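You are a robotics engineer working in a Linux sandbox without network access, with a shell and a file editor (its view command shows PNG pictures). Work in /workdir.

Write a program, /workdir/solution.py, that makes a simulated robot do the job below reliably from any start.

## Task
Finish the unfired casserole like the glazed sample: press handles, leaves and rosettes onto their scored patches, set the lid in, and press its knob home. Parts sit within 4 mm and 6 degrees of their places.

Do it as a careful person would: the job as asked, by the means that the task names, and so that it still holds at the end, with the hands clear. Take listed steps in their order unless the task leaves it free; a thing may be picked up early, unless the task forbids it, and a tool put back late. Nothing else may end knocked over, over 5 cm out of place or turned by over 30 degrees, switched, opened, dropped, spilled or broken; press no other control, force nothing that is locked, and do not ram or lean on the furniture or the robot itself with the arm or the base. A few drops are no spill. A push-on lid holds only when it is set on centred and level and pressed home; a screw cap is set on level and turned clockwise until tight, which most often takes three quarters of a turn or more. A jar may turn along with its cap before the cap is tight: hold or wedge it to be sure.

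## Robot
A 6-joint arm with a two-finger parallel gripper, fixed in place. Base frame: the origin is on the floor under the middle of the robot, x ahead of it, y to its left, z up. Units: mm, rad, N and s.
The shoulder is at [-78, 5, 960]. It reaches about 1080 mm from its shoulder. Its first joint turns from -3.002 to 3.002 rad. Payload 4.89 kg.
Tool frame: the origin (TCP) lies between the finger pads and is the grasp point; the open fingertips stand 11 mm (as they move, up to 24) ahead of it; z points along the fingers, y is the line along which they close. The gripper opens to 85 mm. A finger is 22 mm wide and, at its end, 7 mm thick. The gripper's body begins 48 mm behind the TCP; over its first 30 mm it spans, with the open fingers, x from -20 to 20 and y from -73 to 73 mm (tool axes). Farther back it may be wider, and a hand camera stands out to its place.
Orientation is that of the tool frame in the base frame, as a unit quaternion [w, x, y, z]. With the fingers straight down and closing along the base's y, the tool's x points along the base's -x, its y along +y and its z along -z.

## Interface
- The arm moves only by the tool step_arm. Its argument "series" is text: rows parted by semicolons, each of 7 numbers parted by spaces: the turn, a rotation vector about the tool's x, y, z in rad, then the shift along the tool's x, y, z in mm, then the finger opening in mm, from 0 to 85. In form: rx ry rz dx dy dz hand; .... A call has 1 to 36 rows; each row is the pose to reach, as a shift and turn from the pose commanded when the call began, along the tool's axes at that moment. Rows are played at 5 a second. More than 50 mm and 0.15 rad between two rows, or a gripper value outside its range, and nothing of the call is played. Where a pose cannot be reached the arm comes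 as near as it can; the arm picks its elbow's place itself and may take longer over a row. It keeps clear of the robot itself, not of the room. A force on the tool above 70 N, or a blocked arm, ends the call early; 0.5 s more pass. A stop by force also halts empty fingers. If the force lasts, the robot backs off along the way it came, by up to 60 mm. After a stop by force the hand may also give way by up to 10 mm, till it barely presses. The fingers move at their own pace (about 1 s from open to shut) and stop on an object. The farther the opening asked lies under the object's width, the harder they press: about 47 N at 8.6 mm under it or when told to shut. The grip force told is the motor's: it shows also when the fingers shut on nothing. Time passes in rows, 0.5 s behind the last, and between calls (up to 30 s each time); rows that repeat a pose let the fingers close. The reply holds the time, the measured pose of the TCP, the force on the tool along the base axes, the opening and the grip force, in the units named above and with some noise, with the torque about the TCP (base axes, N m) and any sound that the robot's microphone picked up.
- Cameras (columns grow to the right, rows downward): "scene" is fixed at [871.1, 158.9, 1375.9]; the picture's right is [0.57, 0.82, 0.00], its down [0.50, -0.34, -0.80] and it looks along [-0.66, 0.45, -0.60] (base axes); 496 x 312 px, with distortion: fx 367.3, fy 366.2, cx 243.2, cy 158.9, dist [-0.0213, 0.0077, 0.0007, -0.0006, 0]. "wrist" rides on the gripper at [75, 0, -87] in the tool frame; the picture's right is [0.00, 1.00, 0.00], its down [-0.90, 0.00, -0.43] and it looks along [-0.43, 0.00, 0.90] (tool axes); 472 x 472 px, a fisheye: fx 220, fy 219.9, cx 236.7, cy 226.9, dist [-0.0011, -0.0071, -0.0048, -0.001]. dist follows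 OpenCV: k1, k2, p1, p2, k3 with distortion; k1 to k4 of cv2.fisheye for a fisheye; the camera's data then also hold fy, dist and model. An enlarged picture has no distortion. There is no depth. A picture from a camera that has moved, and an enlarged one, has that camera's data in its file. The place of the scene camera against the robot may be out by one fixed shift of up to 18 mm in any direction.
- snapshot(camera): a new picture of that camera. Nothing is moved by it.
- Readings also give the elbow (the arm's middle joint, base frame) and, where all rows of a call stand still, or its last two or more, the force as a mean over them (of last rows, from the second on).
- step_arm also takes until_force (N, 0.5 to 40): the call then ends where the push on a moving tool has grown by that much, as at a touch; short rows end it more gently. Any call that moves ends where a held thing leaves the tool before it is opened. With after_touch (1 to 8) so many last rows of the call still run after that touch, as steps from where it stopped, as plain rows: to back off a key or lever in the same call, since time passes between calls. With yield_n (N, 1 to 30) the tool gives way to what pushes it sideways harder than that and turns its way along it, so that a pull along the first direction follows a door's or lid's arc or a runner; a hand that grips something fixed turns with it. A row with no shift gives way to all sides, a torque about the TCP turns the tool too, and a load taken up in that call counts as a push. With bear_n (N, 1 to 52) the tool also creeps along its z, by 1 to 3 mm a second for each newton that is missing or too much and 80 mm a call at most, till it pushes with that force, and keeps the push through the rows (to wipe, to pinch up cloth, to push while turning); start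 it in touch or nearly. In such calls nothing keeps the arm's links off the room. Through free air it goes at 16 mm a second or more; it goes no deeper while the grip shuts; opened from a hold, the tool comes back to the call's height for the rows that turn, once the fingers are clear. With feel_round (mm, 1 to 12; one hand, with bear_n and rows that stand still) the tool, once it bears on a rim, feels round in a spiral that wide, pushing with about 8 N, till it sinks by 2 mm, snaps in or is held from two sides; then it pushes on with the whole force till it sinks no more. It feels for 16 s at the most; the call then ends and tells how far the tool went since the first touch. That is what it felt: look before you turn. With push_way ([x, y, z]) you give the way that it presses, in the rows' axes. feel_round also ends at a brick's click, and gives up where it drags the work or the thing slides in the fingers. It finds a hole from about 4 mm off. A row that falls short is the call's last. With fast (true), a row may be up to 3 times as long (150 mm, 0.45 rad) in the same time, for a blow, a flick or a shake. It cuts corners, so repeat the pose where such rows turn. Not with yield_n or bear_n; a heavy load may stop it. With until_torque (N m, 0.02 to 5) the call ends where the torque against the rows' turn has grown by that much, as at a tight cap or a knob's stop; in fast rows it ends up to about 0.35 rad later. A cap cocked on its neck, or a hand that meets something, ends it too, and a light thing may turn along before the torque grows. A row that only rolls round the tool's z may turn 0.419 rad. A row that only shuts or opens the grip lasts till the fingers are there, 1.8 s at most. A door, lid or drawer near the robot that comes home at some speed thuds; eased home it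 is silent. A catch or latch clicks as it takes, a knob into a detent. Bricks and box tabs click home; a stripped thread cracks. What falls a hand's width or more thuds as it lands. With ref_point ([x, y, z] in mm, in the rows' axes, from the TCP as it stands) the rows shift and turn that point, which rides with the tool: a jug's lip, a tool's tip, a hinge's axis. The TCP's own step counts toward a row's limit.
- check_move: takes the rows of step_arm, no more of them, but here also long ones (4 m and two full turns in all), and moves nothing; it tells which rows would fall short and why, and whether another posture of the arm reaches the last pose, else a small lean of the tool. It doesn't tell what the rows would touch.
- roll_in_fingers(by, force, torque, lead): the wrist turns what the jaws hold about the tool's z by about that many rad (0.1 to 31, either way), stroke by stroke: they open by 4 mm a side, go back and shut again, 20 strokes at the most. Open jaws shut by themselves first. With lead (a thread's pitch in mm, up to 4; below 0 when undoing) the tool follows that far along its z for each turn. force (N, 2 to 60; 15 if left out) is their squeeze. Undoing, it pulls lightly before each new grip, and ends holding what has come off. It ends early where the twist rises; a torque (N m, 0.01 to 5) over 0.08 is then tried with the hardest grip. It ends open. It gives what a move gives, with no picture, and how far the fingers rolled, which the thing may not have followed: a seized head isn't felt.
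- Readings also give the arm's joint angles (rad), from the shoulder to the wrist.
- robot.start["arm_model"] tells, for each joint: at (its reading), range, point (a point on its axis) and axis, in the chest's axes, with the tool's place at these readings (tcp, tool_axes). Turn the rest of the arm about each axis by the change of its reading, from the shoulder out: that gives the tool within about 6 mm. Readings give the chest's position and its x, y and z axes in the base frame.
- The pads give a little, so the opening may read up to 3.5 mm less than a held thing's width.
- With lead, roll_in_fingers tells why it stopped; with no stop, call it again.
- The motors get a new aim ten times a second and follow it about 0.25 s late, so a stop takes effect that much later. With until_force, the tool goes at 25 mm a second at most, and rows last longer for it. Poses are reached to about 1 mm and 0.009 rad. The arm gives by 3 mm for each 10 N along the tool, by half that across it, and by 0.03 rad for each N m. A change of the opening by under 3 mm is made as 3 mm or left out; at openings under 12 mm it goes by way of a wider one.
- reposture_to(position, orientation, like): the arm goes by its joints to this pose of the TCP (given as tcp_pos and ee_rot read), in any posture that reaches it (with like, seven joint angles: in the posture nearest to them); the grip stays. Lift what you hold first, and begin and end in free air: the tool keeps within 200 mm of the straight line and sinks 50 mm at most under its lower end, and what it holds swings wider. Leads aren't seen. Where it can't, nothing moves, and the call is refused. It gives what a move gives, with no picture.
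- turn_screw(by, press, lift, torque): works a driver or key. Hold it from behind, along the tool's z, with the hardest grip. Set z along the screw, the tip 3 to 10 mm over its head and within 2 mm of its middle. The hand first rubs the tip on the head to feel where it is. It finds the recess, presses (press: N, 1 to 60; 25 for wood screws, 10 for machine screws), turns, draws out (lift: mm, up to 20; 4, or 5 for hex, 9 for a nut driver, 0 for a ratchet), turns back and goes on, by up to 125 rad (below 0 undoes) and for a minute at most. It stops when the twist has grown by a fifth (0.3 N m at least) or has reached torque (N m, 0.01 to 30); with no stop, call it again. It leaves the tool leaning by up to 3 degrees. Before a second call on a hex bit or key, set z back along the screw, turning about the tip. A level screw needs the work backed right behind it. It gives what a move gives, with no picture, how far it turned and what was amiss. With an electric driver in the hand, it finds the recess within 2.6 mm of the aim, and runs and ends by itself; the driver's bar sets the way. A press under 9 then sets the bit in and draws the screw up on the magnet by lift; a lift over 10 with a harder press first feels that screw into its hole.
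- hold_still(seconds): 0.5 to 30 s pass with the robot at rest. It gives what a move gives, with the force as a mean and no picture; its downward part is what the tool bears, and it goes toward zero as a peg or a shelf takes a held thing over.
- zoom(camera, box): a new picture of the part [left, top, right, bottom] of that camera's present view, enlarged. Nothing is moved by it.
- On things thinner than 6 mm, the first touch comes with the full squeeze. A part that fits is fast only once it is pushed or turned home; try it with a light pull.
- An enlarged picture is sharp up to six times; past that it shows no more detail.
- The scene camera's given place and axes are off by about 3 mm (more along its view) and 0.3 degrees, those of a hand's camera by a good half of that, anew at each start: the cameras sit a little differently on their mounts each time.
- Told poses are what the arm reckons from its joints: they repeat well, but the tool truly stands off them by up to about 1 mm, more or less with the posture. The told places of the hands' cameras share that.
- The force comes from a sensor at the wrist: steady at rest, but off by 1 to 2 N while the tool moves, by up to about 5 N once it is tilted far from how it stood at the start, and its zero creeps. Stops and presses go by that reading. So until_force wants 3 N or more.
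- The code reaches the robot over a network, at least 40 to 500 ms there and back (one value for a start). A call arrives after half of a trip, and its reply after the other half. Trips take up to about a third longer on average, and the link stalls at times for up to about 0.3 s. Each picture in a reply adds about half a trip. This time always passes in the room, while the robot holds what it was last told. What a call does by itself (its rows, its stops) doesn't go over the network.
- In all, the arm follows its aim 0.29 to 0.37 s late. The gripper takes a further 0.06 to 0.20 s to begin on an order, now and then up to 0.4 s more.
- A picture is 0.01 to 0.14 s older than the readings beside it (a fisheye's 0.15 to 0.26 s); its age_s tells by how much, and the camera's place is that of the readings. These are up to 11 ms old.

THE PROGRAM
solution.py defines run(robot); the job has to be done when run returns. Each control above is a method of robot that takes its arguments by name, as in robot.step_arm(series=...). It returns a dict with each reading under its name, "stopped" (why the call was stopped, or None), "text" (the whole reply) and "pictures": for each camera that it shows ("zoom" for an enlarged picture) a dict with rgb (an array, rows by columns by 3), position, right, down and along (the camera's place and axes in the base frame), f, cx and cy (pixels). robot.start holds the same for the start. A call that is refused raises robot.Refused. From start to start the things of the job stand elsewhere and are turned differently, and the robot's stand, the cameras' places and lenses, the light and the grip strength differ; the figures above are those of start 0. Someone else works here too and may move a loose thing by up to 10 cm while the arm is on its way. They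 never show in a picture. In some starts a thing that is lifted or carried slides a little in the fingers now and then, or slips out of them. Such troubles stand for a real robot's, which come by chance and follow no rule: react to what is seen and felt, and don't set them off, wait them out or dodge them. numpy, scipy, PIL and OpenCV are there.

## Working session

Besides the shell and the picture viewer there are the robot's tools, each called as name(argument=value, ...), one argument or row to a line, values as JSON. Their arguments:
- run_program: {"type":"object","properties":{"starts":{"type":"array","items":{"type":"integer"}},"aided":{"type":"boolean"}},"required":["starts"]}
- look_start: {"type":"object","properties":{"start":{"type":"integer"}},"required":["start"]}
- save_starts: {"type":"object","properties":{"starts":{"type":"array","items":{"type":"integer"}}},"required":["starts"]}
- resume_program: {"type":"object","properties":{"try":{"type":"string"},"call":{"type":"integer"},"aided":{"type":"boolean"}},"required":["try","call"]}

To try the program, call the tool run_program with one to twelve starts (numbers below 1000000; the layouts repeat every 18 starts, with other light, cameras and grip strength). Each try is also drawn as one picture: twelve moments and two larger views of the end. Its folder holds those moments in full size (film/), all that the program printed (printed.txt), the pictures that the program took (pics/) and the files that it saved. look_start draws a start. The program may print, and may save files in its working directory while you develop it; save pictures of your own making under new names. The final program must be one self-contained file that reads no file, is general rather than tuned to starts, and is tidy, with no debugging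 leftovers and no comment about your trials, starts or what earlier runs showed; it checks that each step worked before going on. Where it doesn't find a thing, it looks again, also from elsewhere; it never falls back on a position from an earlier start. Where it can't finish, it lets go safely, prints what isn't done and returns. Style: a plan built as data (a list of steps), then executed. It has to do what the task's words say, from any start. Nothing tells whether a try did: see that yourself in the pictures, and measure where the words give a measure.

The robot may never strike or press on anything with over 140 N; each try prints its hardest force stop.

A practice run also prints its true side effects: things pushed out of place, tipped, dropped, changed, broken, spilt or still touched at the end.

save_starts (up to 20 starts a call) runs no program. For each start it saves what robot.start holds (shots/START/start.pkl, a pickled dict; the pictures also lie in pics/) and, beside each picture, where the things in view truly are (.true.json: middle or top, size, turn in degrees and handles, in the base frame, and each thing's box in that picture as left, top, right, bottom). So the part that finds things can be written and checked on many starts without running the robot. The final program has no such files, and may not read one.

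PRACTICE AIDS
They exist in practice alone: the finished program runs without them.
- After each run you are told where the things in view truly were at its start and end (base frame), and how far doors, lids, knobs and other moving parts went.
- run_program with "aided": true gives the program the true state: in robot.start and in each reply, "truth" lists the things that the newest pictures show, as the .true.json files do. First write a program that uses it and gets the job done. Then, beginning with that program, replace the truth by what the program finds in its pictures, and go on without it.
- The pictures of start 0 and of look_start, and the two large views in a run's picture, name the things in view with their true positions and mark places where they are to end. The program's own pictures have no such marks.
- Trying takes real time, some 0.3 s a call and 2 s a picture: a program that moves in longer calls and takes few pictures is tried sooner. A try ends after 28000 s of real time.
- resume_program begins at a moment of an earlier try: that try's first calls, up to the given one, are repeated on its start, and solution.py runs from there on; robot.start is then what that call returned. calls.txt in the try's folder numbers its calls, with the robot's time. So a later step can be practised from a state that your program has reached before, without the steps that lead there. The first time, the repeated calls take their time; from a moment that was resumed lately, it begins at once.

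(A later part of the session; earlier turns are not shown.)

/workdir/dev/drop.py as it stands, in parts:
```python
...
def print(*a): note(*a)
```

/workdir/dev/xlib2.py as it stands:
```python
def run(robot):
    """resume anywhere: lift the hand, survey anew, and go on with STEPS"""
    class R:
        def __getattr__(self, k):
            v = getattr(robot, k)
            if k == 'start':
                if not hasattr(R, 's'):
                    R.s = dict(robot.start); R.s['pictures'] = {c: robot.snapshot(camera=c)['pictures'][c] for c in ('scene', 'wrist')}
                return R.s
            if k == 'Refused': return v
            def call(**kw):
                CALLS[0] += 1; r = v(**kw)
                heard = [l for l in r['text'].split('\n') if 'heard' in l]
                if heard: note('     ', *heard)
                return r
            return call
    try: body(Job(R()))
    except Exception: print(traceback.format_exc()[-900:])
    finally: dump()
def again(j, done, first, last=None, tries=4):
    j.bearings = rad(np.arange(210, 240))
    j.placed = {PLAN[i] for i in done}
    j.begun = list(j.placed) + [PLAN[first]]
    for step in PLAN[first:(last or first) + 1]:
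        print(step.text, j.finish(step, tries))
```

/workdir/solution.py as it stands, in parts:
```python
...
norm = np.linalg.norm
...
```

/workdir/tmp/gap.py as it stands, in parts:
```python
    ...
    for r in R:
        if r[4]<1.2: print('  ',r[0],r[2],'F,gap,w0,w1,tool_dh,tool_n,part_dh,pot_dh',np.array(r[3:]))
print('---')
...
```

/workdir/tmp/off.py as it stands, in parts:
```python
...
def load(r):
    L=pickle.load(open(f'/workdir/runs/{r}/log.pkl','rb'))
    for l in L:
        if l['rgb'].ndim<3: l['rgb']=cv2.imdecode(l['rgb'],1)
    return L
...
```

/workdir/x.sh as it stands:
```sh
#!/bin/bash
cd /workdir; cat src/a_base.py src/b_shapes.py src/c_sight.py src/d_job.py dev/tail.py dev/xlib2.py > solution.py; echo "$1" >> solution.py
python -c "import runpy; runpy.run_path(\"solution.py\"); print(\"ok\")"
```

run_program(
  starts=[54,55,56,57,58,59,60,61,62,63,64,65],
)

```text
start 54: the program ran to its end; ended at 575 s after 270 calls; force stops 0; side effects: none; picture: runs/087_start54/film.png
truly, at the start (base frame, mm): loop handle middle [552.0, 565.0, 780.0], turned 46.0 degrees; loop handle middle [609.0, 509.0, 780.0], turned 46.0 degrees; clay leaf middle [496.0, 508.0, 769.0], turned -44.0 degrees; clay leaf middle [553.0, 452.0, 769.0], turned -44.0 degrees; clay rosette middle [440.0, 451.0, 769.0], turned -44.0 degrees; clay rosette middle [497.0, 395.0, 769.0], turned -44.0 degrees; knobless lid middle [312.0, 963.0, 757.0], turned -47.0 degrees; clay knob middle [166.0, 647.0, 754.0], turned -64.0 degrees; unfired casserole middle [385.0, 675.0, 803.0], turned -45.0 degrees; slate slab middle [525.0, 480.0, 752.0], turned -44.0 degrees
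truly, at the end (base frame, mm): loop handle middle [313.0, 744.0, 844.0], turned 45.0 degrees; loop handle middle [452.0, 605.0, 843.0], turned 45.0 degrees; clay leaf middle [396.0, 586.0, 836.0], turned -171.0 degrees; clay leaf middle [293.0, 687.0, 836.0], turned 81.0 degrees; clay rosette middle [342.0, 594.0, 836.0], turned 63.0 degrees; clay rosette middle [302.0, 634.0, 836.0], turned 28.0 degrees; knobless lid middle [382.0, 675.0, 873.0], turned -62.0 degrees; clay knob middle [382.0, 675.0, 893.0], turned -79.0 degrees; unfired casserole middle [383.0, 675.0, 803.0], turned -45.0 degrees; slate slab middle [525.0, 480.0, 752.0], turned -44.0 degrees; glazed sample middle [527.0, 986.0, 929.0], turned -45.0 degrees
truly, parts that move: brown carton left top flap turns from 90 (shut) to 0 (open) degrees: 0 at the start, 0 to 0 on the way, 0 at the end; brown carton left wall turns from 90 (shut) to 0 (open) degrees: 2 at the start, 2 to 2 on the way, 2 at the end; brown carton front top flap turns from 90 (shut) to 0 (open) degrees: 0 at the start, 0 to 0 on the way, 0 at the end; brown carton left bottom flap turns from 90 (shut) to 0 (open) degrees: 0 at the start, 0 to 0 on the way, 0 at the end; brown carton front bottom flap turns from 90 (shut) to 0 (open) degrees: 0 at the start, 0 to 0 on the way, 0 at the end
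The casserole is finished. #116 c270

start 55: the program ran to its end; ended at 588 s after 296 calls; force stops 0; side effects: none; picture: runs/087_start55/film.png
truly, at the start (base frame, mm): loop handle middle [456.0, 619.0, 780.0], turned 45.0 degrees; loop handle middle [513.0, 562.0, 780.0], turned 45.0 degrees; clay leaf middle [400.0, 562.0, 769.0], turned -45.0 degrees; clay leaf middle [456.0, 506.0, 769.0], turned -45.0 degrees; clay rosette middle [343.0, 506.0, 769.0], turned -45.0 degrees; clay rosette middle [400.0, 449.0, 769.0], turned -45.0 degrees; knobless lid middle [158.0, 972.0, 757.0], turned 125.0 degrees; clay knob middle [91.0, 802.0, 754.0], turned 90.0 degrees; red tape gun middle [598.0, 377.0, 769.0], turned 55.0 degrees; brown carton left bottom flap middle [684.0, 140.0, 748.0], turned to 0.0 degrees (shut 90.0, open 0.0); brown carton front bottom flap middle [699.0, 119.0, 742.0], turned to 0.0 degrees (shut 90.0, open 0.0); brown carton left wall middle [739.0, 195.0, 748.0], turned to 2.0 degrees (shut 90.0, open 0.0); slate slab middle [428.0, 534.0, 752.0], turned -45.0 degrees; brown carton middle [757.0, 177.0, 742.0], turned -45.0 degrees; brown carton left top flap middle [794.0, 249.0, 748.0], turned to 0.0 degrees (shut 90.0, open 0.0)
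truly, at the end (base frame, mm): loop handle middle [346.0, 641.0, 843.0], turned 45.0 degrees; loop handle middle [207.0, 779.0, 844.0], turned 45.0 degrees; clay leaf middle [187.0, 723.0, 836.0], turned -99.0 degrees; clay leaf middle [291.0, 621.0, 836.0], turned -171.0 degrees; clay rosette middle [196.0, 669.0, 836.0], turned 28.0 degrees; clay rosette middle [235.0, 630.0, 836.0], turned 63.0 degrees; knobless lid middle [276.0, 710.0, 873.0], turned 110.0 degrees; clay knob middle [276.0, 710.0, 893.0], turned 75.0 degrees; unfired casserole middle [276.0, 710.0, 803.0], turned -45.0 degrees; slate slab middle [428.0, 534.0, 752.0], turned -45.0 degrees; glazed sample middle [421.0, 1022.0, 929.0], turned -45.0 degrees
truly, parts that move: brown carton left bottom flap turns from 90 (shut) to 0 (open) degrees: 0 at the start, 0 to 0 on the way, 0 at the end; brown carton front bottom flap turns from 90 (shut) to 0 (open) degrees: 0 at the start, 0 to 0 on the way, 0 at the end; brown carton left wall turns from 90 (shut) to 0 (open) degrees: 2 at the start, 2 to 2 on the way, 2 at the end; brown carton left top flap turns from 90 (shut) to 0 (open) degrees: 0 at the start, 0 to 0 on the way, 0 at the end; brown carton front top flap turns from 90 (shut) to 0 (open) degrees: 0 at the start, 0 to 0 on the way, 0 at the end
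The casserole is finished. #122 c296

start 56: the program ran to its end; ended at 861 s after 386 calls; force stops 0; side effects: none; picture: runs/087_start56/film.png
truly, at the start (base frame, mm): loop handle middle [603.0, 555.0, 780.0], turned 45.0 degrees; loop handle middle [659.0, 499.0, 780.0], turned 45.0 degrees; clay leaf middle [546.0, 499.0, 769.0], turned -45.0 degrees; clay leaf middle [603.0, 442.0, 769.0], turned -45.0 degrees; clay rosette middle [490.0, 442.0, 769.0], turned -45.0 degrees; clay rosette middle [546.0, 386.0, 769.0], turned -45.0 degrees; knobless lid middle [229.0, 756.0, 757.0], turned -74.0 degrees; clay knob middle [130.0, 658.0, 754.0], turned 113.0 degrees; unfired casserole middle [385.0, 605.0, 803.0], turned -45.0 degrees; white witness cone middle [33.0, 768.0, 774.0], turned -45.0 degrees; pink witness cone middle [58.0, 794.0, 774.0], turned -45.0 degrees; yellow witness cone middle [84.0, 819.0, 774.0], turned -45.0 degrees; dark cone rack middle [57.0, 792.0, 748.0], turned 45.0 degrees
truly, at the end (base frame, mm): loop handle middle [313.0, 672.0, 843.0], turned 45.0 degrees; loop handle middle [452.0, 533.0, 843.0], turned 44.0 degrees; clay leaf middle [396.0, 513.0, 836.0], turned 9.0 degrees; clay leaf middle [293.0, 616.0, 836.0], turned 81.0 degrees; clay rosette middle [302.0, 561.0, 836.0], turned 27.0 degrees; clay rosette middle [341.0, 523.0, 837.0], turned -117.0 degrees; knobless lid middle [382.0, 602.0, 873.0], turned -89.0 degrees; clay knob middle [382.0, 602.0, 893.0], turned 99.0 degrees; unfired casserole middle [382.0, 602.0, 803.0], turned -45.0 degrees; slate slab middle [575.0, 470.0, 752.0], turned -45.0 degrees; glazed sample middle [527.0, 916.0, 929.0], turned -45.0 degrees
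press on the second rosette: it slipped out of the fingers #73 c187
The casserole is finished. #154 c386

start 57: the program ran to its end; ended at 569 s after 275 calls; force stops 0; side effects: none; picture: runs/087_start57/film.png
truly, at the start (base frame, mm): loop handle middle [491.0, 531.0, 780.0], turned 47.0 degrees; loop handle middle [549.0, 476.0, 780.0], turned 47.0 degrees; clay leaf middle [436.0, 473.0, 769.0], turned -43.0 degrees; clay leaf middle [494.0, 418.0, 769.0], turned -43.0 degrees; clay rosette middle [381.0, 414.0, 769.0], turned -43.0 degrees; clay rosette middle [439.0, 360.0, 769.0], turned -43.0 degrees; knobless lid middle [178.0, 781.0, 757.0], turned 127.0 degrees; clay knob middle [242.0, 463.0, 754.0], turned 2.0 degrees; slate slab middle [465.0, 445.0, 752.0], turned -43.0 degrees; unfired casserole middle [315.0, 605.0, 803.0], turned -45.0 degrees
truly, at the end (base frame, mm): loop handle middle [243.0, 673.0, 844.0], turned 45.0 degrees; loop handle middle [382.0, 535.0, 843.0], turned 45.0 degrees; clay leaf middle [223.0, 617.0, 836.0], turned -99.0 degrees; clay leaf middle [325.0, 515.0, 836.0], turned 9.0 degrees; clay rosette middle [271.0, 524.0, 836.0], turned 62.0 degrees; clay rosette middle [232.0, 563.0, 836.0], turned 27.0 degrees; knobless lid middle [312.0, 605.0, 873.0], turned 111.0 degrees; clay knob middle [312.0, 605.0, 893.0], turned 18.0 degrees; unfired casserole middle [312.0, 604.0, 803.0], turned -45.0 degrees; slate slab middle [465.0, 445.0, 752.0], turned -43.0 degrees; glazed sample middle [456.0, 916.0, 929.0], turned -45.0 degrees
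truly, parts that move: brown carton left top flap turns from 90 (shut) to 0 (open) degrees: 0 at the start, 0 to 0 on the way, 0 at the end; brown carton left wall turns from 90 (shut) to 0 (open) degrees: 2 at the start, 2 to 2 on the way, 2 at the end; brown carton left bottom flap turns from 90 (shut) to 0 (open) degrees: 0 at the start, 0 to 0 on the way, 0 at the end
The casserole is finished. #116 c275

start 58: the program ran to its end; ended at 647 s after 285 calls; force stops 0; side effects: none; picture: runs/087_start58/film.png
truly, at the start (base frame, mm): loop handle middle [580.0, 536.0, 780.0], turned 41.0 degrees; loop handle middle [631.0, 475.0, 780.0], turned 41.0 degrees; clay leaf middle [519.0, 484.0, 769.0], turned -49.0 degrees; clay leaf middle [571.0, 423.0, 769.0], turned -49.0 degrees; clay rosette middle [458.0, 432.0, 769.0], turned -49.0 degrees; clay rosette middle [510.0, 371.0, 769.0], turned -49.0 degrees; knobless lid middle [273.0, 820.0, 757.0], turned -163.0 degrees; clay knob middle [195.0, 584.0, 754.0], turned -146.0 degrees; unfired casserole middle [385.0, 605.0, 803.0], turned -45.0 degrees; slate slab middle [545.0, 453.0, 752.0], turned -49.0 degrees
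truly, at the end (base frame, mm): loop handle middle [315.0, 672.0, 844.0], turned 45.0 degrees; loop handle middle [454.0, 534.0, 843.0], turned 45.0 degrees; clay leaf middle [295.0, 617.0, 836.0], turned -98.0 degrees; clay leaf middle [400.0, 514.0, 836.0], turned 9.0 degrees; clay rosette middle [344.0, 522.0, 836.0], turned -116.0 degrees; clay rosette middle [304.0, 562.0, 836.0], turned 28.0 degrees; knobless lid middle [386.0, 604.0, 873.0], turned -178.0 degrees; clay knob middle [386.0, 604.0, 893.0], turned -160.0 degrees; unfired casserole middle [385.0, 603.0, 803.0], turned -44.0 degrees; slate slab middle [545.0, 453.0, 752.0], turned -49.0 degrees; glazed sample middle [527.0, 916.0, 929.0], turned -45.0 degrees
truly, parts that move: brown carton left top flap turns from 90 (shut) to 0 (open) degrees: 0 at the start, 0 to 0 on the way, 0 at the end; brown carton left wall turns from 90 (shut) to 0 (open) degrees: 2 at the start, 2 to 2 on the way, 2 at the end; brown carton left bottom flap turns from 90 (shut) to 0 (open) degrees: 0 at the start, 0 to 0 on the way, 0 at the end
The casserole is finished. #120 c285

start 59: the program ran to its end; ended at 613 s after 303 calls; force stops 0; side effects: none; picture: runs/087_start59/film.png
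truly, at the start (base frame, mm): loop handle middle [559.0, 577.0, 780.0], turned 45.0 degrees; loop handle middle [615.0, 521.0, 780.0], turned 45.0 degrees; clay leaf middle [502.0, 521.0, 769.0], turned -45.0 degrees; clay leaf middle [558.0, 464.0, 769.0], turned -45.0 degrees; clay rosette middle [445.0, 465.0, 769.0], turned -45.0 degrees; clay rosette middle [502.0, 408.0, 769.0], turned -45.0 degrees; knobless lid middle [204.0, 827.0, 757.0], turned -85.0 degrees; clay knob middle [282.0, 475.0, 754.0], turned -115.0 degrees; unfired casserole middle [350.0, 640.0, 803.0], turned -45.0 degrees; slate slab middle [530.0, 493.0, 752.0], turned -45.0 degrees
truly, at the end (base frame, mm): loop handle middle [418.0, 571.0, 843.0], turned 45.0 degrees; loop handle middle [278.0, 708.0, 844.0], turned 45.0 degrees; clay leaf middle [363.0, 550.0, 836.0], turned -171.0 degrees; clay leaf middle [258.0, 651.0, 836.0], turned 82.0 degrees; clay rosette middle [268.0, 599.0, 836.0], turned 27.0 degrees; clay rosette middle [307.0, 559.0, 836.0], turned 63.0 degrees; knobless lid middle [349.0, 641.0, 873.0], turned -100.0 degrees; clay knob middle [349.0, 641.0, 893.0], turned -100.0 degrees; unfired casserole middle [348.0, 639.0, 803.0], turned -45.0 degrees; slate slab middle [530.0, 493.0, 752.0], turned -45.0 degrees; glazed sample middle [491.0, 951.0, 929.0], turned -45.0 degrees
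truly, parts that move: brown carton left top flap turns from 90 (shut) to 0 (open) degrees: 0 at the start, 0 to 0 on the way, 0 at the end; brown carton left wall turns from 90 (shut) to 0 (open) degrees: 2 at the start, 2 to 2 on the way, 2 at the end; brown carton left bottom flap turns from 90 (shut) to 0 (open) degrees: 0 at the start, 0 to 0 on the way, 0 at the end; brown carton front top flap turns from 90 (shut) to 0 (open) degrees: 0 at the start, 0 to 0 on the way, 0 at the end
press on the first handle: the handle is not where it was #8 c16
The casserole is finished. #125 c303

start 60: the program ran to its end; ended at 600 s after 273 calls; force stops 0; side effects: none; picture: runs/087_start60/film.png
truly, at the start (base frame, mm): loop handle middle [346.0, 592.0, 780.0], turned 49.0 degrees; loop handle middle [407.0, 540.0, 780.0], turned 49.0 degrees; clay leaf middle [294.0, 531.0, 769.0], turned -41.0 degrees; clay leaf middle [355.0, 479.0, 769.0], turned -41.0 degrees; clay rosette middle [242.0, 471.0, 769.0], turned -41.0 degrees; clay rosette middle [303.0, 418.0, 769.0], turned -41.0 degrees; knobless lid middle [75.0, 887.0, 757.0], turned 58.0 degrees; clay knob middle [-133.0, 759.0, 754.0], turned -142.0 degrees; unfired casserole middle [173.0, 675.0, 803.0], turned -45.0 degrees; white witness cone middle [-179.0, 839.0, 774.0], turned -45.0 degrees; pink witness cone middle [-154.0, 864.0, 774.0], turned -45.0 degrees; dark cone rack middle [-156.0, 863.0, 748.0], turned 45.0 degrees; yellow witness cone middle [-129.0, 890.0, 774.0], turned -45.0 degrees
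truly, at the end (base frame, mm): loop handle middle [240.0, 606.0, 844.0], turned 45.0 degrees; loop handle middle [102.0, 746.0, 843.0], turned 45.0 degrees; clay leaf middle [184.0, 586.0, 836.0], turned -171.0 degrees; clay leaf middle [81.0, 688.0, 836.0], turned -99.0 degrees; clay rosette middle [129.0, 595.0, 836.0], turned 62.0 degrees; clay rosette middle [90.0, 635.0, 836.0], turned 27.0 degrees; knobless lid middle [171.0, 675.0, 873.0], turned 42.0 degrees; clay knob middle [171.0, 675.0, 893.0], turned -161.0 degrees; unfired casserole middle [171.0, 675.0, 803.0], turned -45.0 degrees; slate slab middle [325.0, 505.0, 752.0], turned -41.0 degrees; glazed sample middle [315.0, 986.0, 929.0], turned -45.0 degrees
set the lid in: it slipped out of the fingers #89 c208
The casserole is finished. #116 c273

start 61: the program ran to its end; ended at 1008 s after 432 calls; force stops 0; side effects: none; picture: runs/087_start61/film.png
truly, at the start (base frame, mm): loop handle middle [449.0, 559.0, 780.0], turned 51.0 degrees; loop handle middle [512.0, 508.0, 780.0], turned 51.0 degrees; clay leaf middle [399.0, 496.0, 769.0], turned -39.0 degrees; clay leaf middle [461.0, 446.0, 769.0], turned -39.0 degrees; clay rosette middle [349.0, 434.0, 769.0], turned -39.0 degrees; clay rosette middle [411.0, 384.0, 769.0], turned -39.0 degrees; knobless lid middle [243.0, 919.0, 757.0], turned 118.0 degrees; clay knob middle [142.0, 728.0, 754.0], turned 5.0 degrees; unfired casserole middle [315.0, 675.0, 803.0], turned -45.0 degrees
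truly, at the end (base frame, mm): loop handle middle [383.0, 608.0, 844.0], turned 45.0 degrees; loop handle middle [246.0, 746.0, 844.0], turned 45.0 degrees; clay leaf middle [327.0, 587.0, 836.0], turned -171.0 degrees; clay leaf middle [224.0, 692.0, 836.0], turned 81.0 degrees; clay rosette middle [272.0, 596.0, 836.0], turned 63.0 degrees; clay rosette middle [233.0, 636.0, 836.0], turned 27.0 degrees; knobless lid middle [313.0, 677.0, 873.0], turned -164.0 degrees; clay knob middle [313.0, 677.0, 893.0], turned -9.0 degrees; unfired casserole middle [313.0, 677.0, 803.0], turned -45.0 degrees; slate slab middle [430.0, 471.0, 752.0], turned -39.0 degrees; glazed sample middle [456.0, 986.0, 929.0], turned -45.0 degrees
truly, parts that move: brown carton left top flap turns from 90 (shut) to 0 (open) degrees: 0 at the start, 0 to 0 on the way, 0 at the end; brown carton left wall turns from 90 (shut) to 0 (open) degrees: 2 at the start, 2 to 2 on the way, 2 at the end; brown carton left bottom flap turns from 90 (shut) to 0 (open) degrees: 0 at the start, 0 to 0 on the way, 0 at the end; brown carton front bottom flap turns from 90 (shut) to 0 (open) degrees: 0 at the start, 0 to 0 on the way, 0 at the end
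press on the second handle: the handle is not where it was #19 c46
set the lid in: the fingers met something beside the lid #143 c315
The casserole is finished. #190 c432

start 62: the program ran to its end; ended at 648 s after 291 calls; force stops 0; side effects: none; picture: runs/087_start62/film.png
truly, at the start (base frame, mm): loop handle middle [489.0, 575.0, 780.0], turned 44.0 degrees; loop handle middle [545.0, 518.0, 780.0], turned 44.0 degrees; clay leaf middle [432.0, 519.0, 769.0], turned -46.0 degrees; clay leaf middle [488.0, 462.0, 769.0], turned -46.0 degrees; clay rosette middle [375.0, 463.0, 769.0], turned -46.0 degrees; clay rosette middle [431.0, 406.0, 769.0], turned -46.0 degrees; knobless lid middle [152.0, 845.0, 757.0], turned -50.0 degrees; clay knob middle [105.0, 686.0, 754.0], turned -137.0 degrees; unfired casserole middle [315.0, 675.0, 803.0], turned -45.0 degrees; slate slab middle [460.0, 491.0, 752.0], turned -46.0 degrees
truly, at the end (base frame, mm): loop handle middle [241.0, 743.0, 844.0], turned 46.0 degrees; loop handle middle [383.0, 608.0, 843.0], turned 46.0 degrees; clay leaf middle [221.0, 688.0, 836.0], turned -98.0 degrees; clay leaf middle [326.0, 586.0, 836.0], turned -170.0 degrees; clay rosette middle [231.0, 632.0, 836.0], turned 28.0 degrees; clay rosette middle [271.0, 594.0, 836.0], turned 64.0 degrees; knobless lid middle [311.0, 674.0, 873.0], turned -64.0 degrees; clay knob middle [311.0, 674.0, 893.0], turned -150.0 degrees; unfired casserole middle [311.0, 675.0, 803.0], turned -44.0 degrees; slate slab middle [460.0, 491.0, 752.0], turned -46.0 degrees; glazed sample middle [456.0, 986.0, 929.0], turned -45.0 degrees
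truly, parts that move: brown carton left top flap turns from 90 (shut) to 0 (open) degrees: 0 at the start, 0 to 0 on the way, 0 at the end; brown carton left wall turns from 90 (shut) to 0 (open) degrees: 2 at the start, 2 to 2 on the way, 2 at the end; brown carton front top flap turns from 90 (shut) to 0 (open) degrees: 0 at the start, 0 to 0 on the way, 0 at the end; brown carton left bottom flap turns from 90 (shut) to 0 (open) degrees: 0 at the start, 0 to 0 on the way, 0 at the end; brown carton front bottom flap turns from 90 (shut) to 0 (open) degrees: 0 at the start, 0 to 0 on the way, 0 at the end
The casserole is finished. #120 c291

start 63: the program ran to its end; ended at 533 s after 289 calls; force stops 0; side effects: none; picture: runs/087_start63/film.png
truly, at the start (base frame, mm): loop handle middle [539.0, 480.0, 780.0], turned 43.0 degrees; loop handle middle [593.0, 422.0, 780.0], turned 43.0 degrees; clay leaf middle [480.0, 425.0, 769.0], turned -47.0 degrees; clay leaf middle [535.0, 367.0, 769.0], turned -47.0 degrees; clay rosette middle [422.0, 371.0, 769.0], turned -47.0 degrees; clay rosette middle [477.0, 312.0, 769.0], turned -47.0 degrees; knobless lid middle [190.0, 760.0, 757.0], turned -137.0 degrees; clay knob middle [285.0, 453.0, 754.0], turned 65.0 degrees; white witness cone middle [33.0, 768.0, 774.0], turned -45.0 degrees; pink witness cone middle [58.0, 794.0, 774.0], turned -45.0 degrees; dark cone rack middle [57.0, 792.0, 748.0], turned 45.0 degrees; yellow witness cone middle [84.0, 819.0, 774.0], turned -45.0 degrees
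truly, at the end (base frame, mm): loop handle middle [451.0, 535.0, 844.0], turned 45.0 degrees; loop handle middle [314.0, 675.0, 844.0], turned 45.0 degrees; clay leaf middle [398.0, 517.0, 836.0], turned -171.0 degrees; clay leaf middle [293.0, 617.0, 836.0], turned 82.0 degrees; clay rosette middle [342.0, 525.0, 837.0], turned -117.0 degrees; clay rosette middle [302.0, 563.0, 836.0], turned 27.0 degrees; knobless lid middle [383.0, 604.0, 873.0], turned -152.0 degrees; clay knob middle [383.0, 604.0, 893.0], turned 81.0 degrees; unfired casserole middle [383.0, 605.0, 803.0], turned -45.0 degrees; slate slab middle [508.0, 396.0, 752.0], turned -47.0 degrees; glazed sample middle [527.0, 916.0, 929.0], turned -45.0 degrees
truly, parts that move: brown carton left top flap turns from 90 (shut) to 0 (open) degrees: 0 at the start, 0 to 0 on the way, 0 at the end; brown carton left wall turns from 90 (shut) to 0 (open) degrees: 2 at the start, 2 to 2 on the way, 2 at the end; brown carton left bottom flap turns from 90 (shut) to 0 (open) degrees: 0 at the start, 0 to 0 on the way, 0 at the end; brown carton front top flap turns from 90 (shut) to 0 (open) degrees: 0 at the start, 0 to 0 on the way, 0 at the end; brown carton front bottom flap turns from 90 (shut) to 0 (open) degrees: 0 at the start, 0 to 0 on the way, 0 at the end
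The casserole is finished. #122 c289

start 64: the program ran to its end; ended at 586 s after 284 calls; force stops 0; side effects: none; picture: runs/087_start64/film.png
truly, at the start (base frame, mm): loop handle middle [555.0, 568.0, 780.0], turned 41.0 degrees; loop handle middle [607.0, 508.0, 780.0], turned 41.0 degrees; clay leaf middle [494.0, 516.0, 769.0], turned -49.0 degrees; clay leaf middle [546.0, 455.0, 769.0], turned -49.0 degrees; clay rosette middle [434.0, 464.0, 769.0], turned -49.0 degrees; clay rosette middle [486.0, 403.0, 769.0], turned -49.0 degrees; knobless lid middle [301.0, 934.0, 757.0], turned 103.0 degrees; clay knob middle [143.0, 748.0, 754.0], turned -154.0 degrees; slate slab middle [520.0, 486.0, 752.0], turned -49.0 degrees; red tape gun middle [704.0, 342.0, 769.0], turned 55.0 degrees
truly, at the end (base frame, mm): loop handle middle [315.0, 745.0, 843.0], turned 45.0 degrees; loop handle middle [455.0, 607.0, 844.0], turned 45.0 degrees; clay leaf middle [295.0, 688.0, 836.0], turned -98.0 degrees; clay leaf middle [399.0, 586.0, 836.0], turned -171.0 degrees; clay rosette middle [344.0, 594.0, 836.0], turned 63.0 degrees; clay rosette middle [302.0, 632.0, 834.0], turned 27.0 degrees; knobless lid middle [385.0, 674.0, 873.0], turned 89.0 degrees; clay knob middle [385.0, 674.0, 893.0], turned -169.0 degrees; unfired casserole middle [384.0, 675.0, 803.0], turned -45.0 degrees; slate slab middle [520.0, 486.0, 752.0], turned -49.0 degrees; glazed sample middle [527.0, 986.0, 929.0], turned -45.0 degrees
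truly, parts that move: brown carton left top flap turns from 90 (shut) to 0 (open) degrees: 0 at the start, 0 to 0 on the way, 0 at the end; brown carton left wall turns from 90 (shut) to 0 (open) degrees: 2 at the start, 2 to 2 on the way, 2 at the end; brown carton front top flap turns from 90 (shut) to 0 (open) degrees: 0 at the start, 0 to 0 on the way, 0 at the end; brown carton left bottom flap turns from 90 (shut) to 0 (open) degrees: 0 at the start, 0 to 0 on the way, 0 at the end
The casserole is finished. #118 c284

start 65: the program ran to its end; ended at 608 s after 304 calls; force stops 0; side effects: none; picture: runs/087_start65/film.png
truly, at the start (base frame, mm): loop handle middle [449.0, 622.0, 780.0], turned 45.0 degrees; loop handle middle [507.0, 566.0, 780.0], turned 45.0 degrees; clay leaf middle [393.0, 565.0, 769.0], turned -45.0 degrees; clay leaf middle [450.0, 509.0, 769.0], turned -45.0 degrees; clay rosette middle [337.0, 508.0, 769.0], turned -45.0 degrees; clay rosette middle [394.0, 452.0, 769.0], turned -45.0 degrees; knobless lid middle [66.0, 824.0, 757.0], turned -137.0 degrees; clay knob middle [231.0, 955.0, 754.0], turned -113.0 degrees; slate slab middle [422.0, 537.0, 752.0], turned -45.0 degrees; red tape gun middle [598.0, 377.0, 769.0], turned 55.0 degrees; unfired casserole middle [279.0, 711.0, 803.0], turned -45.0 degrees
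truly, at the end (base frame, mm): loop handle middle [207.0, 780.0, 844.0], turned 45.0 degrees; loop handle middle [346.0, 641.0, 843.0], turned 45.0 degrees; clay leaf middle [187.0, 723.0, 836.0], turned -99.0 degrees; clay leaf middle [290.0, 621.0, 836.0], turned -170.0 degrees; clay rosette middle [196.0, 669.0, 836.0], turned 28.0 degrees; clay rosette middle [234.0, 630.0, 836.0], turned 63.0 degrees; knobless lid middle [276.0, 710.0, 873.0], turned -157.0 degrees; clay knob middle [276.0, 710.0, 893.0], turned -128.0 degrees; unfired casserole middle [276.0, 710.0, 803.0], turned -45.0 degrees; slate slab middle [422.0, 537.0, 752.0], turned -45.0 degrees; glazed sample middle [421.0, 1022.0, 929.0], turned -45.0 degrees
truly, parts that move: brown carton left top flap turns from 90 (shut) to 0 (open) degrees: 0 at the start, 0 to 0 on the way, 0 at the end; brown carton left wall turns from 90 (shut) to 0 (open) degrees: 2 at the start, 2 to 2 on the way, 2 at the end; brown carton left bottom flap turns from 90 (shut) to 0 (open) degrees: 0 at the start, 0 to 0 on the way, 0 at the end
set the lid in: it slipped out of the fingers #91 c218
The casserole is finished. #128 c304
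```

```bash
cd /workdir && f() { sed 's/^ *//' | cut -c1-110 | paste -sd'|'; echo; }; awk '/found rosette/{p=1} p{print} /found lid/{exit}' runs/087_start64/notes.txt | f; grep -n "lid\|knob\|locate\|regrasp\|in hand" runs/087_start61/notes.txt | f; awk '/found lid/{p=1} p{print} /found knob/{exit}' runs/087_start60/notes.txt | f; python tmp/gap.py 087 | grep -v "^  "; python tmp/gap.py 087 | awk '/^handle/{p=1;next} /^leaf/{exit} p' | sed 's/F,gap,w0,w1,tool_dh,tool_n,part_dh,pot_dh//'
```

```text
found rosette 434.7,465.1,765.0 -4.2 #53 c134|rosette at 434.0,463.5,765.0 lean 0.00 24.0 18.9 #55 c139|touch 0.1,0.2,-0.2,-0.8 proud 2.6 #58 c148|force 5.1 #58 c148|eased 0.1,0.1,-0.2,-0.2 gap 2.3 #60 c152|check 0.7,0.0,-0.0,0.2 0.87,0.82 #62 c159|found rosette 486.2,404.3,765.0 -4.4 #64 c162|rosette at 486.3,403.0,765.0 lean 0.00 24.0 16.8 #66 c167|touch -0.1,1.0,0.2,-0.5 proud 1.4 #69 c176|force 4.1 #69 c176|eased -0.2,1.0,-0.1,0.0 gap 3.2 #71 c180|check 0.3,-3.4,0.0,-0.4 0.95,0.99 #73 c186|check 0.9,-0.1,-1.3,0.5 0.77,1.00 #75 c189|check -0.8,-0.7,-2.1,-1.2 0.72,1.00 #77 c193|check 0.1,-0.1,-0.0,-0.5 0.98,1.00 #79 c197|check 0.6,0.4,0.0,1.2 1.00,1.00 #81 c200|check 0.4,0.3,-0.0,0.1 0.90,0.82 #83 c203|check 0.3,-3.4,-0.0,-0.4 0.90,0.97 #85 c206|found lid 302.2,936.2,740.0 0.00 #87 c209

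2:   lid 524.7,1009.7 #1 c3|3:   knob 140.7,727.7 8.7,880.7 #1 c3|61:   locate lid 283.9,303.4,775.5 40.8 0.32 0.27,0.32,0.37 #132 c295|62:   locate lid 242.3,920.6,760.2 0.98 0.95 0.92,0.97,0.95 #142 c310|63:   regrasp 392.0 21.3 lean -44.0 -44.0 w 15.6 tip 0.97 room 26.6 #143 c312|64:set the lid in: the fingers met something beside the lid #143 c315|67:   locate lid 244.1,920.8,758.6 0.48 0.96 0.98,0.97,0.93 #156 c335|68:   regrasp 396.0 32.8 lean 60.0 60.0 w 15.6 tip 0.41 room 25.9 #157 c337|70:   found lid 436.3,474.6,765.0 0.00 #159 c359|71:lid at 436.2,474.0,765.0 lean 0.00 15.5 40.9 #161 c364|72:   in hand -0.0,0.1,-0.6,-0.0,0.4 #162 c366|75:   found knob 143.1,729.3,740.0 0.00 #167 c380|76:knob at 142.9,729.0,740.0 lean 0.00 37.5 39.3 #169 c385|77:   in hand -0.8,-0.4,-0.5,-0.0,0.8 #170 c387|78:   lid 0.1,-0.4 #172 c389

found lid 74.7,888.2,740.0 0.00 #85 c199|lid at 73.9,888.0,740.0 lean 10.0 15.5 41.9 #87 c204|in hand 0.2,-0.6,-3.8,0.0,0.3 #88 c206|set the lid in: it slipped out of the fingers #89 c208|check -1.2,-0.2,0.0,-0.0 0.92,0.99 #91 c215|found knob -133.5,759.6,740.0 0.00 #93 c219

handle 27 first tries 24 gap<0.8 2 tool shift [-0.4 -0.2  0.5  0.8  1.1]
leaf 26 first tries 24 gap<0.8 2 tool shift [-1.1 -0.7  0.   0.4  0.6]
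rosette 26 first tries 24 gap<0.8 2 tool shift [-0.7 -0.1  0.4  1.   1.4]
---
handle [(2, '1/1'), (3, '5/6'), (3.5, '9/9'), (4, '4/5'), (4.5, '0/0'), (5, '3/3'), (5.5, '3/3')]
leaf [(2, '1/1'), (3, '1/1'), (3.5, '15/16'), (4, '3/3'), (4.5, '2/3'), (5, '2/2'), (5.5, '0/0')]
rosette [(2, '0/0'), (3, '3/3'), (3.5, '7/8'), (4, '3/3'), (4.5, '3/3'), (5, '4/4'), (5.5, '4/5')]
   087_start55 1  [ 3.4  0.  11.1 15.1  0.1 -1.2  1.9  0.2]
   087_start56 1  [ 3.9  0.9 10.8 15.2 -0.4 -0.7  0.7  0.3]
   087_start63 1  [ 4.4 -0.6 10.8 14.7  0.4  0.9  2.8  0.6]
```

```bash
cd /workdir && python tmp/sh.py 087_start64:69,71,73+087_start61:1,133,140 3 500; python - <<'E'
import pickle
L=pickle.load(open('/workdir/runs/087_start61/log.pkl','rb'))
print([(i,L[i]['tag'].split()[0][5:],*[round(float(x),2) for x in L[i].get('seen',())]) for i in range(88,143) if L[i]['tag'].startswith('look_from') or L[i].get('seen',(0,))[0]>0.6])
E
```

```text
[(88, 'at_patch', 0.84, 0.92), (90, 'at_patch', 0.94, 0.99), (92, 'ne', 0.89, 0.99), (94, 'ne', 0.81, 1.0), (96, 'ne', 0.7, 1.0), (98, 'ne', 0.99, 0.99), (100, 'ne', 0.97, 1.0), (102, 'ne', 0.86, 0.83), (104, 'ne', 0.84, 0.99), (105, 'from'), (114, 'from'), (123, 'from'), (128, 'for', 0.66, 0.18), (131, 'from'), (132, 'from'), (133, 'from'), (137, 'for', 0.92, 1.0), (141, 'from'), (142, 'from')]
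```

View /workdir/tmp/m.png

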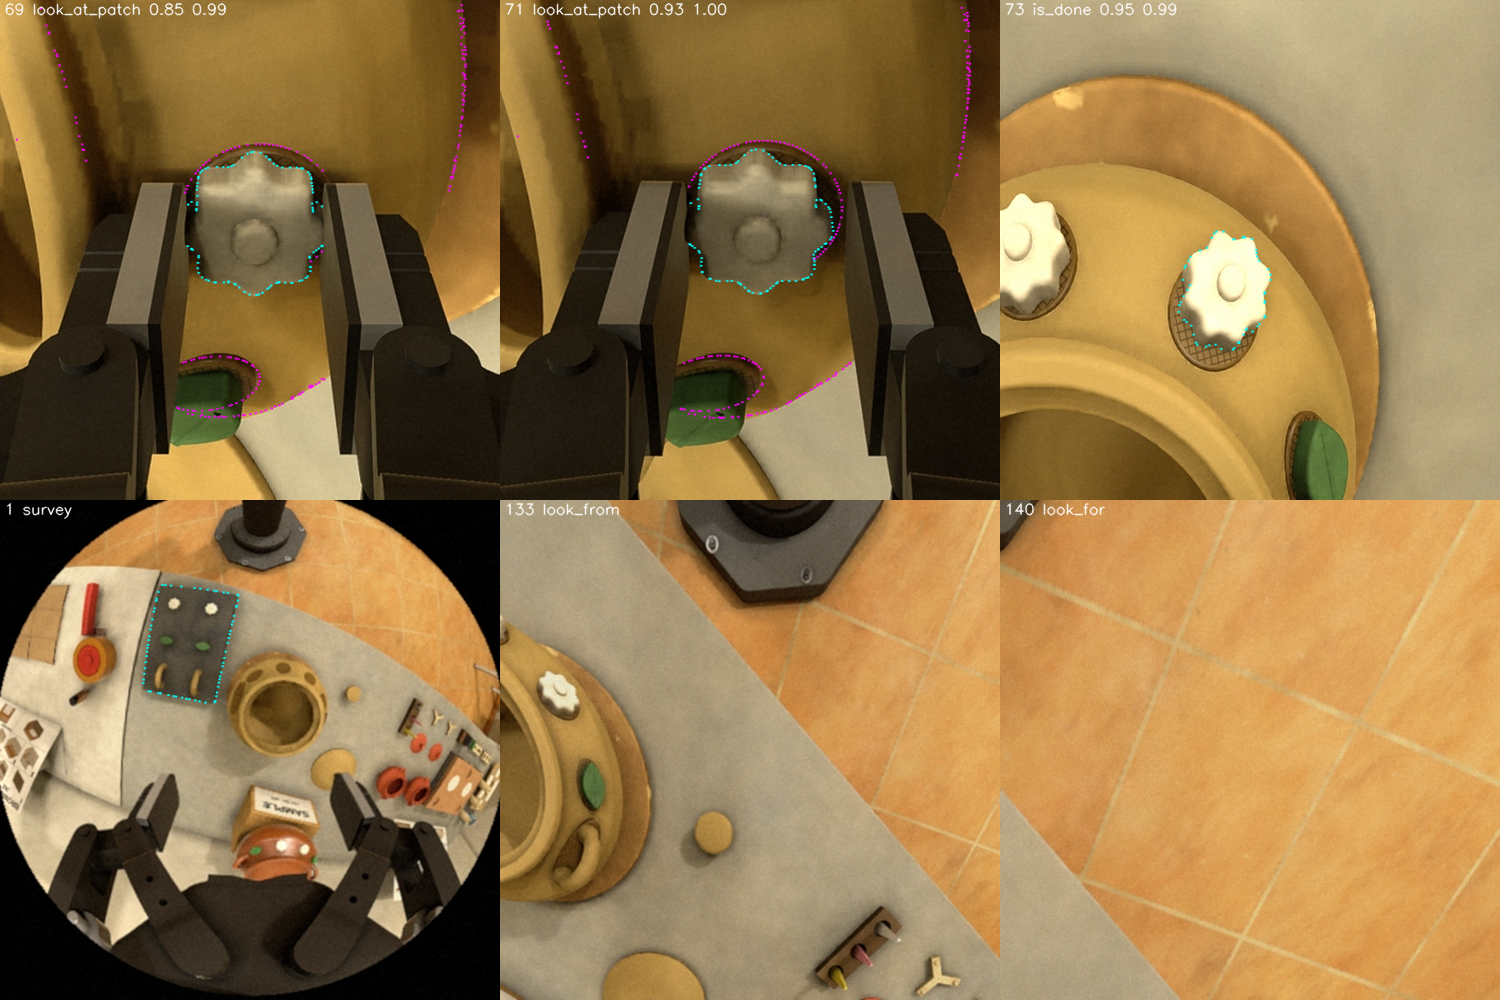

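```bash
cd /workdir && sed -n 172,184p runs/087_start64/calls.txt | paste -sd' '; python - <<'E'
import pickle,numpy as np
np.set_printoptions(precision=2,suppress=True)
L=pickle.load(open('/workdir/runs/087_start64/log.pkl','rb'))
for i in (67,69,71): print(i,L[i]['tool'][:3,3],L[i]['tool'][:3,2],L[i]['tool'][:3,1])
E
cat >> dev/xlib2.py <<'E'
def truth(j, word, near=None):
    t = j.robot.snapshot(camera="wrist")["truth"]
    return [(x["centre"], x["yaw"], x["tilt"]) for x in t if word in x["name"] and (near is None or norm(np.array(x["centre"]) - near) < 45)]
E
./x.sh '
def body(j):
    a = j.arm; n = -a.tool[:3, 2]; dh = unit(n * n[2] - UP); T = a.tool; p = apply(T, 20 * UP)
    def show(tag): _print(tag, "dh,n", np.round((a.tool - T)[:3, 3] @ np.c_[dh, n], 1), "F", np.round(a.force @ np.c_[dh, n], 1), truth(j, "rosette", p))
    show("start"); a.still(5); show("still")
    a.withdraw(-1.4 * dh + n, hand=27.4); show("centred")
    a.still(5); show("still")
    for k in range(3): a.withdraw(3 * n, step=3); show("out")
'
sed -i 's/^def body(j):/def body(j):\n    j.arm.hand = 27.4/' solution.py
```

```text
172 361.2 s step_arm 173 364.9 s step_arm 174 366.4 s step_arm 175 366.6 s zoom 176 367.0 s zoom 177 369.6 s step_arm 178 371.1 s step_arm 179 371.3 s zoom 180 371.7 s zoom 181 373.1 s step_arm 182 375.6 s step_arm 183 377.1 s step_arm 184 383.3 s step_arm
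67 [261.5 612.4 884. ] [ 0.64  0.33 -0.69] [-0.62 -0.32 -0.72]
69 [289.9 626.4 853.3] [ 0.64  0.33 -0.69] [-0.62 -0.32 -0.72]
71 [288.8 625.8 852.5] [ 0.64  0.33 -0.7 ] [-0.62 -0.32 -0.72]
ok
```

resume_program(
  try="087_start64",
  call=180,
  aided=true,
)

```text
start 64: the program ran to its end; ended at 383 s after 15 calls; force stops 0; side effects: cas rosette1 on the floor; picture: runs/088_start64/film.png
truly, at the start (base frame, mm): loop handle middle [555.0, 568.0, 780.0], turned 41.0 degrees; loop handle middle [607.0, 508.0, 780.0], turned 41.0 degrees; clay leaf middle [494.0, 516.0, 769.0], turned -49.0 degrees; clay leaf middle [546.0, 455.0, 769.0], turned -49.0 degrees; clay rosette middle [434.0, 464.0, 769.0], turned -49.0 degrees; clay rosette middle [486.0, 403.0, 769.0], turned -49.0 degrees; knobless lid middle [301.0, 934.0, 757.0], turned 103.0 degrees; clay knob middle [143.0, 748.0, 754.0], turned -154.0 degrees; slate slab middle [520.0, 486.0, 752.0], turned -49.0 degrees; red tape gun middle [704.0, 342.0, 769.0], turned 55.0 degrees
truly, at the end (base frame, mm): loop handle middle [315.0, 745.0, 843.0], turned 45.0 degrees; loop handle middle [455.0, 607.0, 844.0], turned 45.0 degrees; clay leaf middle [295.0, 689.0, 836.0], turned -98.0 degrees; clay leaf middle [399.0, 586.0, 836.0], turned -171.0 degrees; clay rosette middle [344.0, 594.0, 836.0], turned 63.0 degrees; clay rosette middle [126.0, 493.0, 4.0], turned 9.0 degrees; knobless lid middle [301.0, 934.0, 757.0], turned 103.0 degrees; clay knob middle [143.0, 748.0, 754.0], turned -154.0 degrees; unfired casserole middle [384.0, 675.0, 803.0], turned -45.0 degrees; slate slab middle [520.0, 486.0, 752.0], turned -49.0 degrees; pink witness cone middle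 [58.0, 864.0, 774.0], turned -45.0 degrees; yellow witness cone middle [84.0, 890.0, 774.0], turned -45.0 degrees; dark cone rack middle [57.0, 863.0, 748.0], turned 45.0 degrees; little red pot middle [158.0, 1030.0, 769.0], turned -45.0 degrees; glazed sample middle [527.0, 986.0, 929.0], turned -45.0 degrees; little red lid middle [32.0, 965.0, 753.0], turned -45.0 degrees
truly, parts that move: brown carton left top flap turns from 90 (shut) to 0 (open) degrees: 0 at the start, 0 to 0 on the way, 0 at the end; brown carton left wall turns from 90 (shut) to 0 (open) degrees: 2 at the start, 2 to 2 on the way, 2 at the end; brown carton front top flap turns from 90 (shut) to 0 (open) degrees: 0 at the start, 0 to 0 on the way, 0 at the end; brown carton left bottom flap turns from 90 (shut) to 0 (open) degrees: 0 at the start, 0 to 0 on the way, 0 at the end
start dh,n [0. 0.] F [ 5.7 -1.9] [([304.0, 634.0, 837.0], 27.0, 46)]
still dh,n [-0.1  0. ] F [ 5.6 -1.8] [([304.0, 634.0, 837.0], 27.0, 46)]
centred dh,n [-2.5  1.8] F [ 3.7 -0.3] [([304.0, 633.0, 837.0], 28.0, 42)]
still dh,n [-2.5  1.8] F [ 3.8 -0.4] [([304.0, 633.0, 837.0], 28.0, 43)]
out dh,n [-3.5  4.9] F [ 0.7 -0.9] [([303.0, 633.0, 837.0], 27.0, 40)]
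out dh,n [-2.7  7.7] F [ 1.  -1.8] []
out dh,n [-2.5 10.6] F [ 1.1 -1.8] []
```

```bash
cd /workdir && ./x.sh '
def body(j):
    j.arm.hand = 27.4
    a = j.arm; n = -a.tool[:3, 2]; dh = unit(n * n[2] - UP); T = a.tool; p = apply(T, 20 * UP)
    def show(tag): j.eye.zoom(p, 40); _print(tag, "dh,n", np.round((a.tool - T)[:3, 3] @ np.c_[dh, n], 1), "F", np.round(a.force @ np.c_[dh, n], 1), a.width, a.squeeze, truth(j, "rosette", p))
    show("start")
    a.withdraw(-1.4 * dh + n, hand=27.4); show("centred")
    for k in range(4): a.withdraw(1.5 * n, step=3); show("out")
'
```

```text
ok
```

resume_program(
  try="087_start64",
  call=180,
  aided=true,
)

```text
start 64: the program ran to its end; ended at 382 s after 19 calls; force stops 0; side effects: none; picture: runs/089_start64/film.png
truly, at the start (base frame, mm): loop handle middle [555.0, 568.0, 780.0], turned 41.0 degrees; loop handle middle [607.0, 508.0, 780.0], turned 41.0 degrees; clay leaf middle [494.0, 516.0, 769.0], turned -49.0 degrees; clay leaf middle [546.0, 455.0, 769.0], turned -49.0 degrees; clay rosette middle [434.0, 464.0, 769.0], turned -49.0 degrees; clay rosette middle [486.0, 403.0, 769.0], turned -49.0 degrees; knobless lid middle [301.0, 934.0, 757.0], turned 103.0 degrees; clay knob middle [143.0, 748.0, 754.0], turned -154.0 degrees; slate slab middle [520.0, 486.0, 752.0], turned -49.0 degrees; red tape gun middle [704.0, 342.0, 769.0], turned 55.0 degrees
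truly, at the end (base frame, mm): loop handle middle [315.0, 745.0, 843.0], turned 45.0 degrees; loop handle middle [454.0, 607.0, 844.0], turned 45.0 degrees; clay leaf middle [295.0, 688.0, 836.0], turned -98.0 degrees; clay leaf middle [399.0, 586.0, 836.0], turned -171.0 degrees; clay rosette middle [344.0, 594.0, 836.0], turned 63.0 degrees; clay rosette middle [335.0, 528.0, 744.0], turned -63.0 degrees; knobless lid middle [301.0, 934.0, 757.0], turned 103.0 degrees; clay knob middle [143.0, 748.0, 754.0], turned -154.0 degrees; unfired casserole middle [384.0, 675.0, 803.0], turned -45.0 degrees; slate slab middle [520.0, 486.0, 752.0], turned -49.0 degrees; pink witness cone middle [58.0, 864.0, 774.0], turned -45.0 degrees; yellow witness cone middle [84.0, 890.0, 774.0], turned -45.0 degrees; dark cone rack middle [57.0, 863.0, 748.0], turned 45.0 degrees; little red pot middle [158.0, 1030.0, 769.0], turned -45.0 degrees; glazed sample middle [527.0, 986.0, 929.0], turned -45.0 degrees; sample plinth middle [527.0, 986.0, 795.0], turned -45.0 degrees
start dh,n [0. 0.] F [ 5.7 -1.9] 27.3 0.1 [([304.0, 634.0, 837.0], 27.0, 46)]
centred dh,n [-2.4  1.6] F [ 3.5 -1.6] 27.5 0.1 [([304.0, 633.0, 837.0], 28.0, 43)]
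out dh,n [-2.9  3.9] F [ 3.5 -0.9] 27.5 0.1 [([304.0, 633.0, 837.0], 27.0, 41)]
out dh,n [-3.7  5.2] F [ 0.9 -1.6] 27.5 0.3 [([304.0, 633.0, 837.0], 27.0, 41)]
out dh,n [-3.4  6.4] F [ 1.1 -2. ] 27.5 0.0 [([303.0, 633.0, 837.0], 26.0, 38)]
out dh,n [-3.   7.7] F [ 1.  -1.7] 27.5 0.1 []
```

```bash
cd /workdir && python tmp/sh.py 089_start64:1-6 3 520 raw
```

```text
(no output)
```

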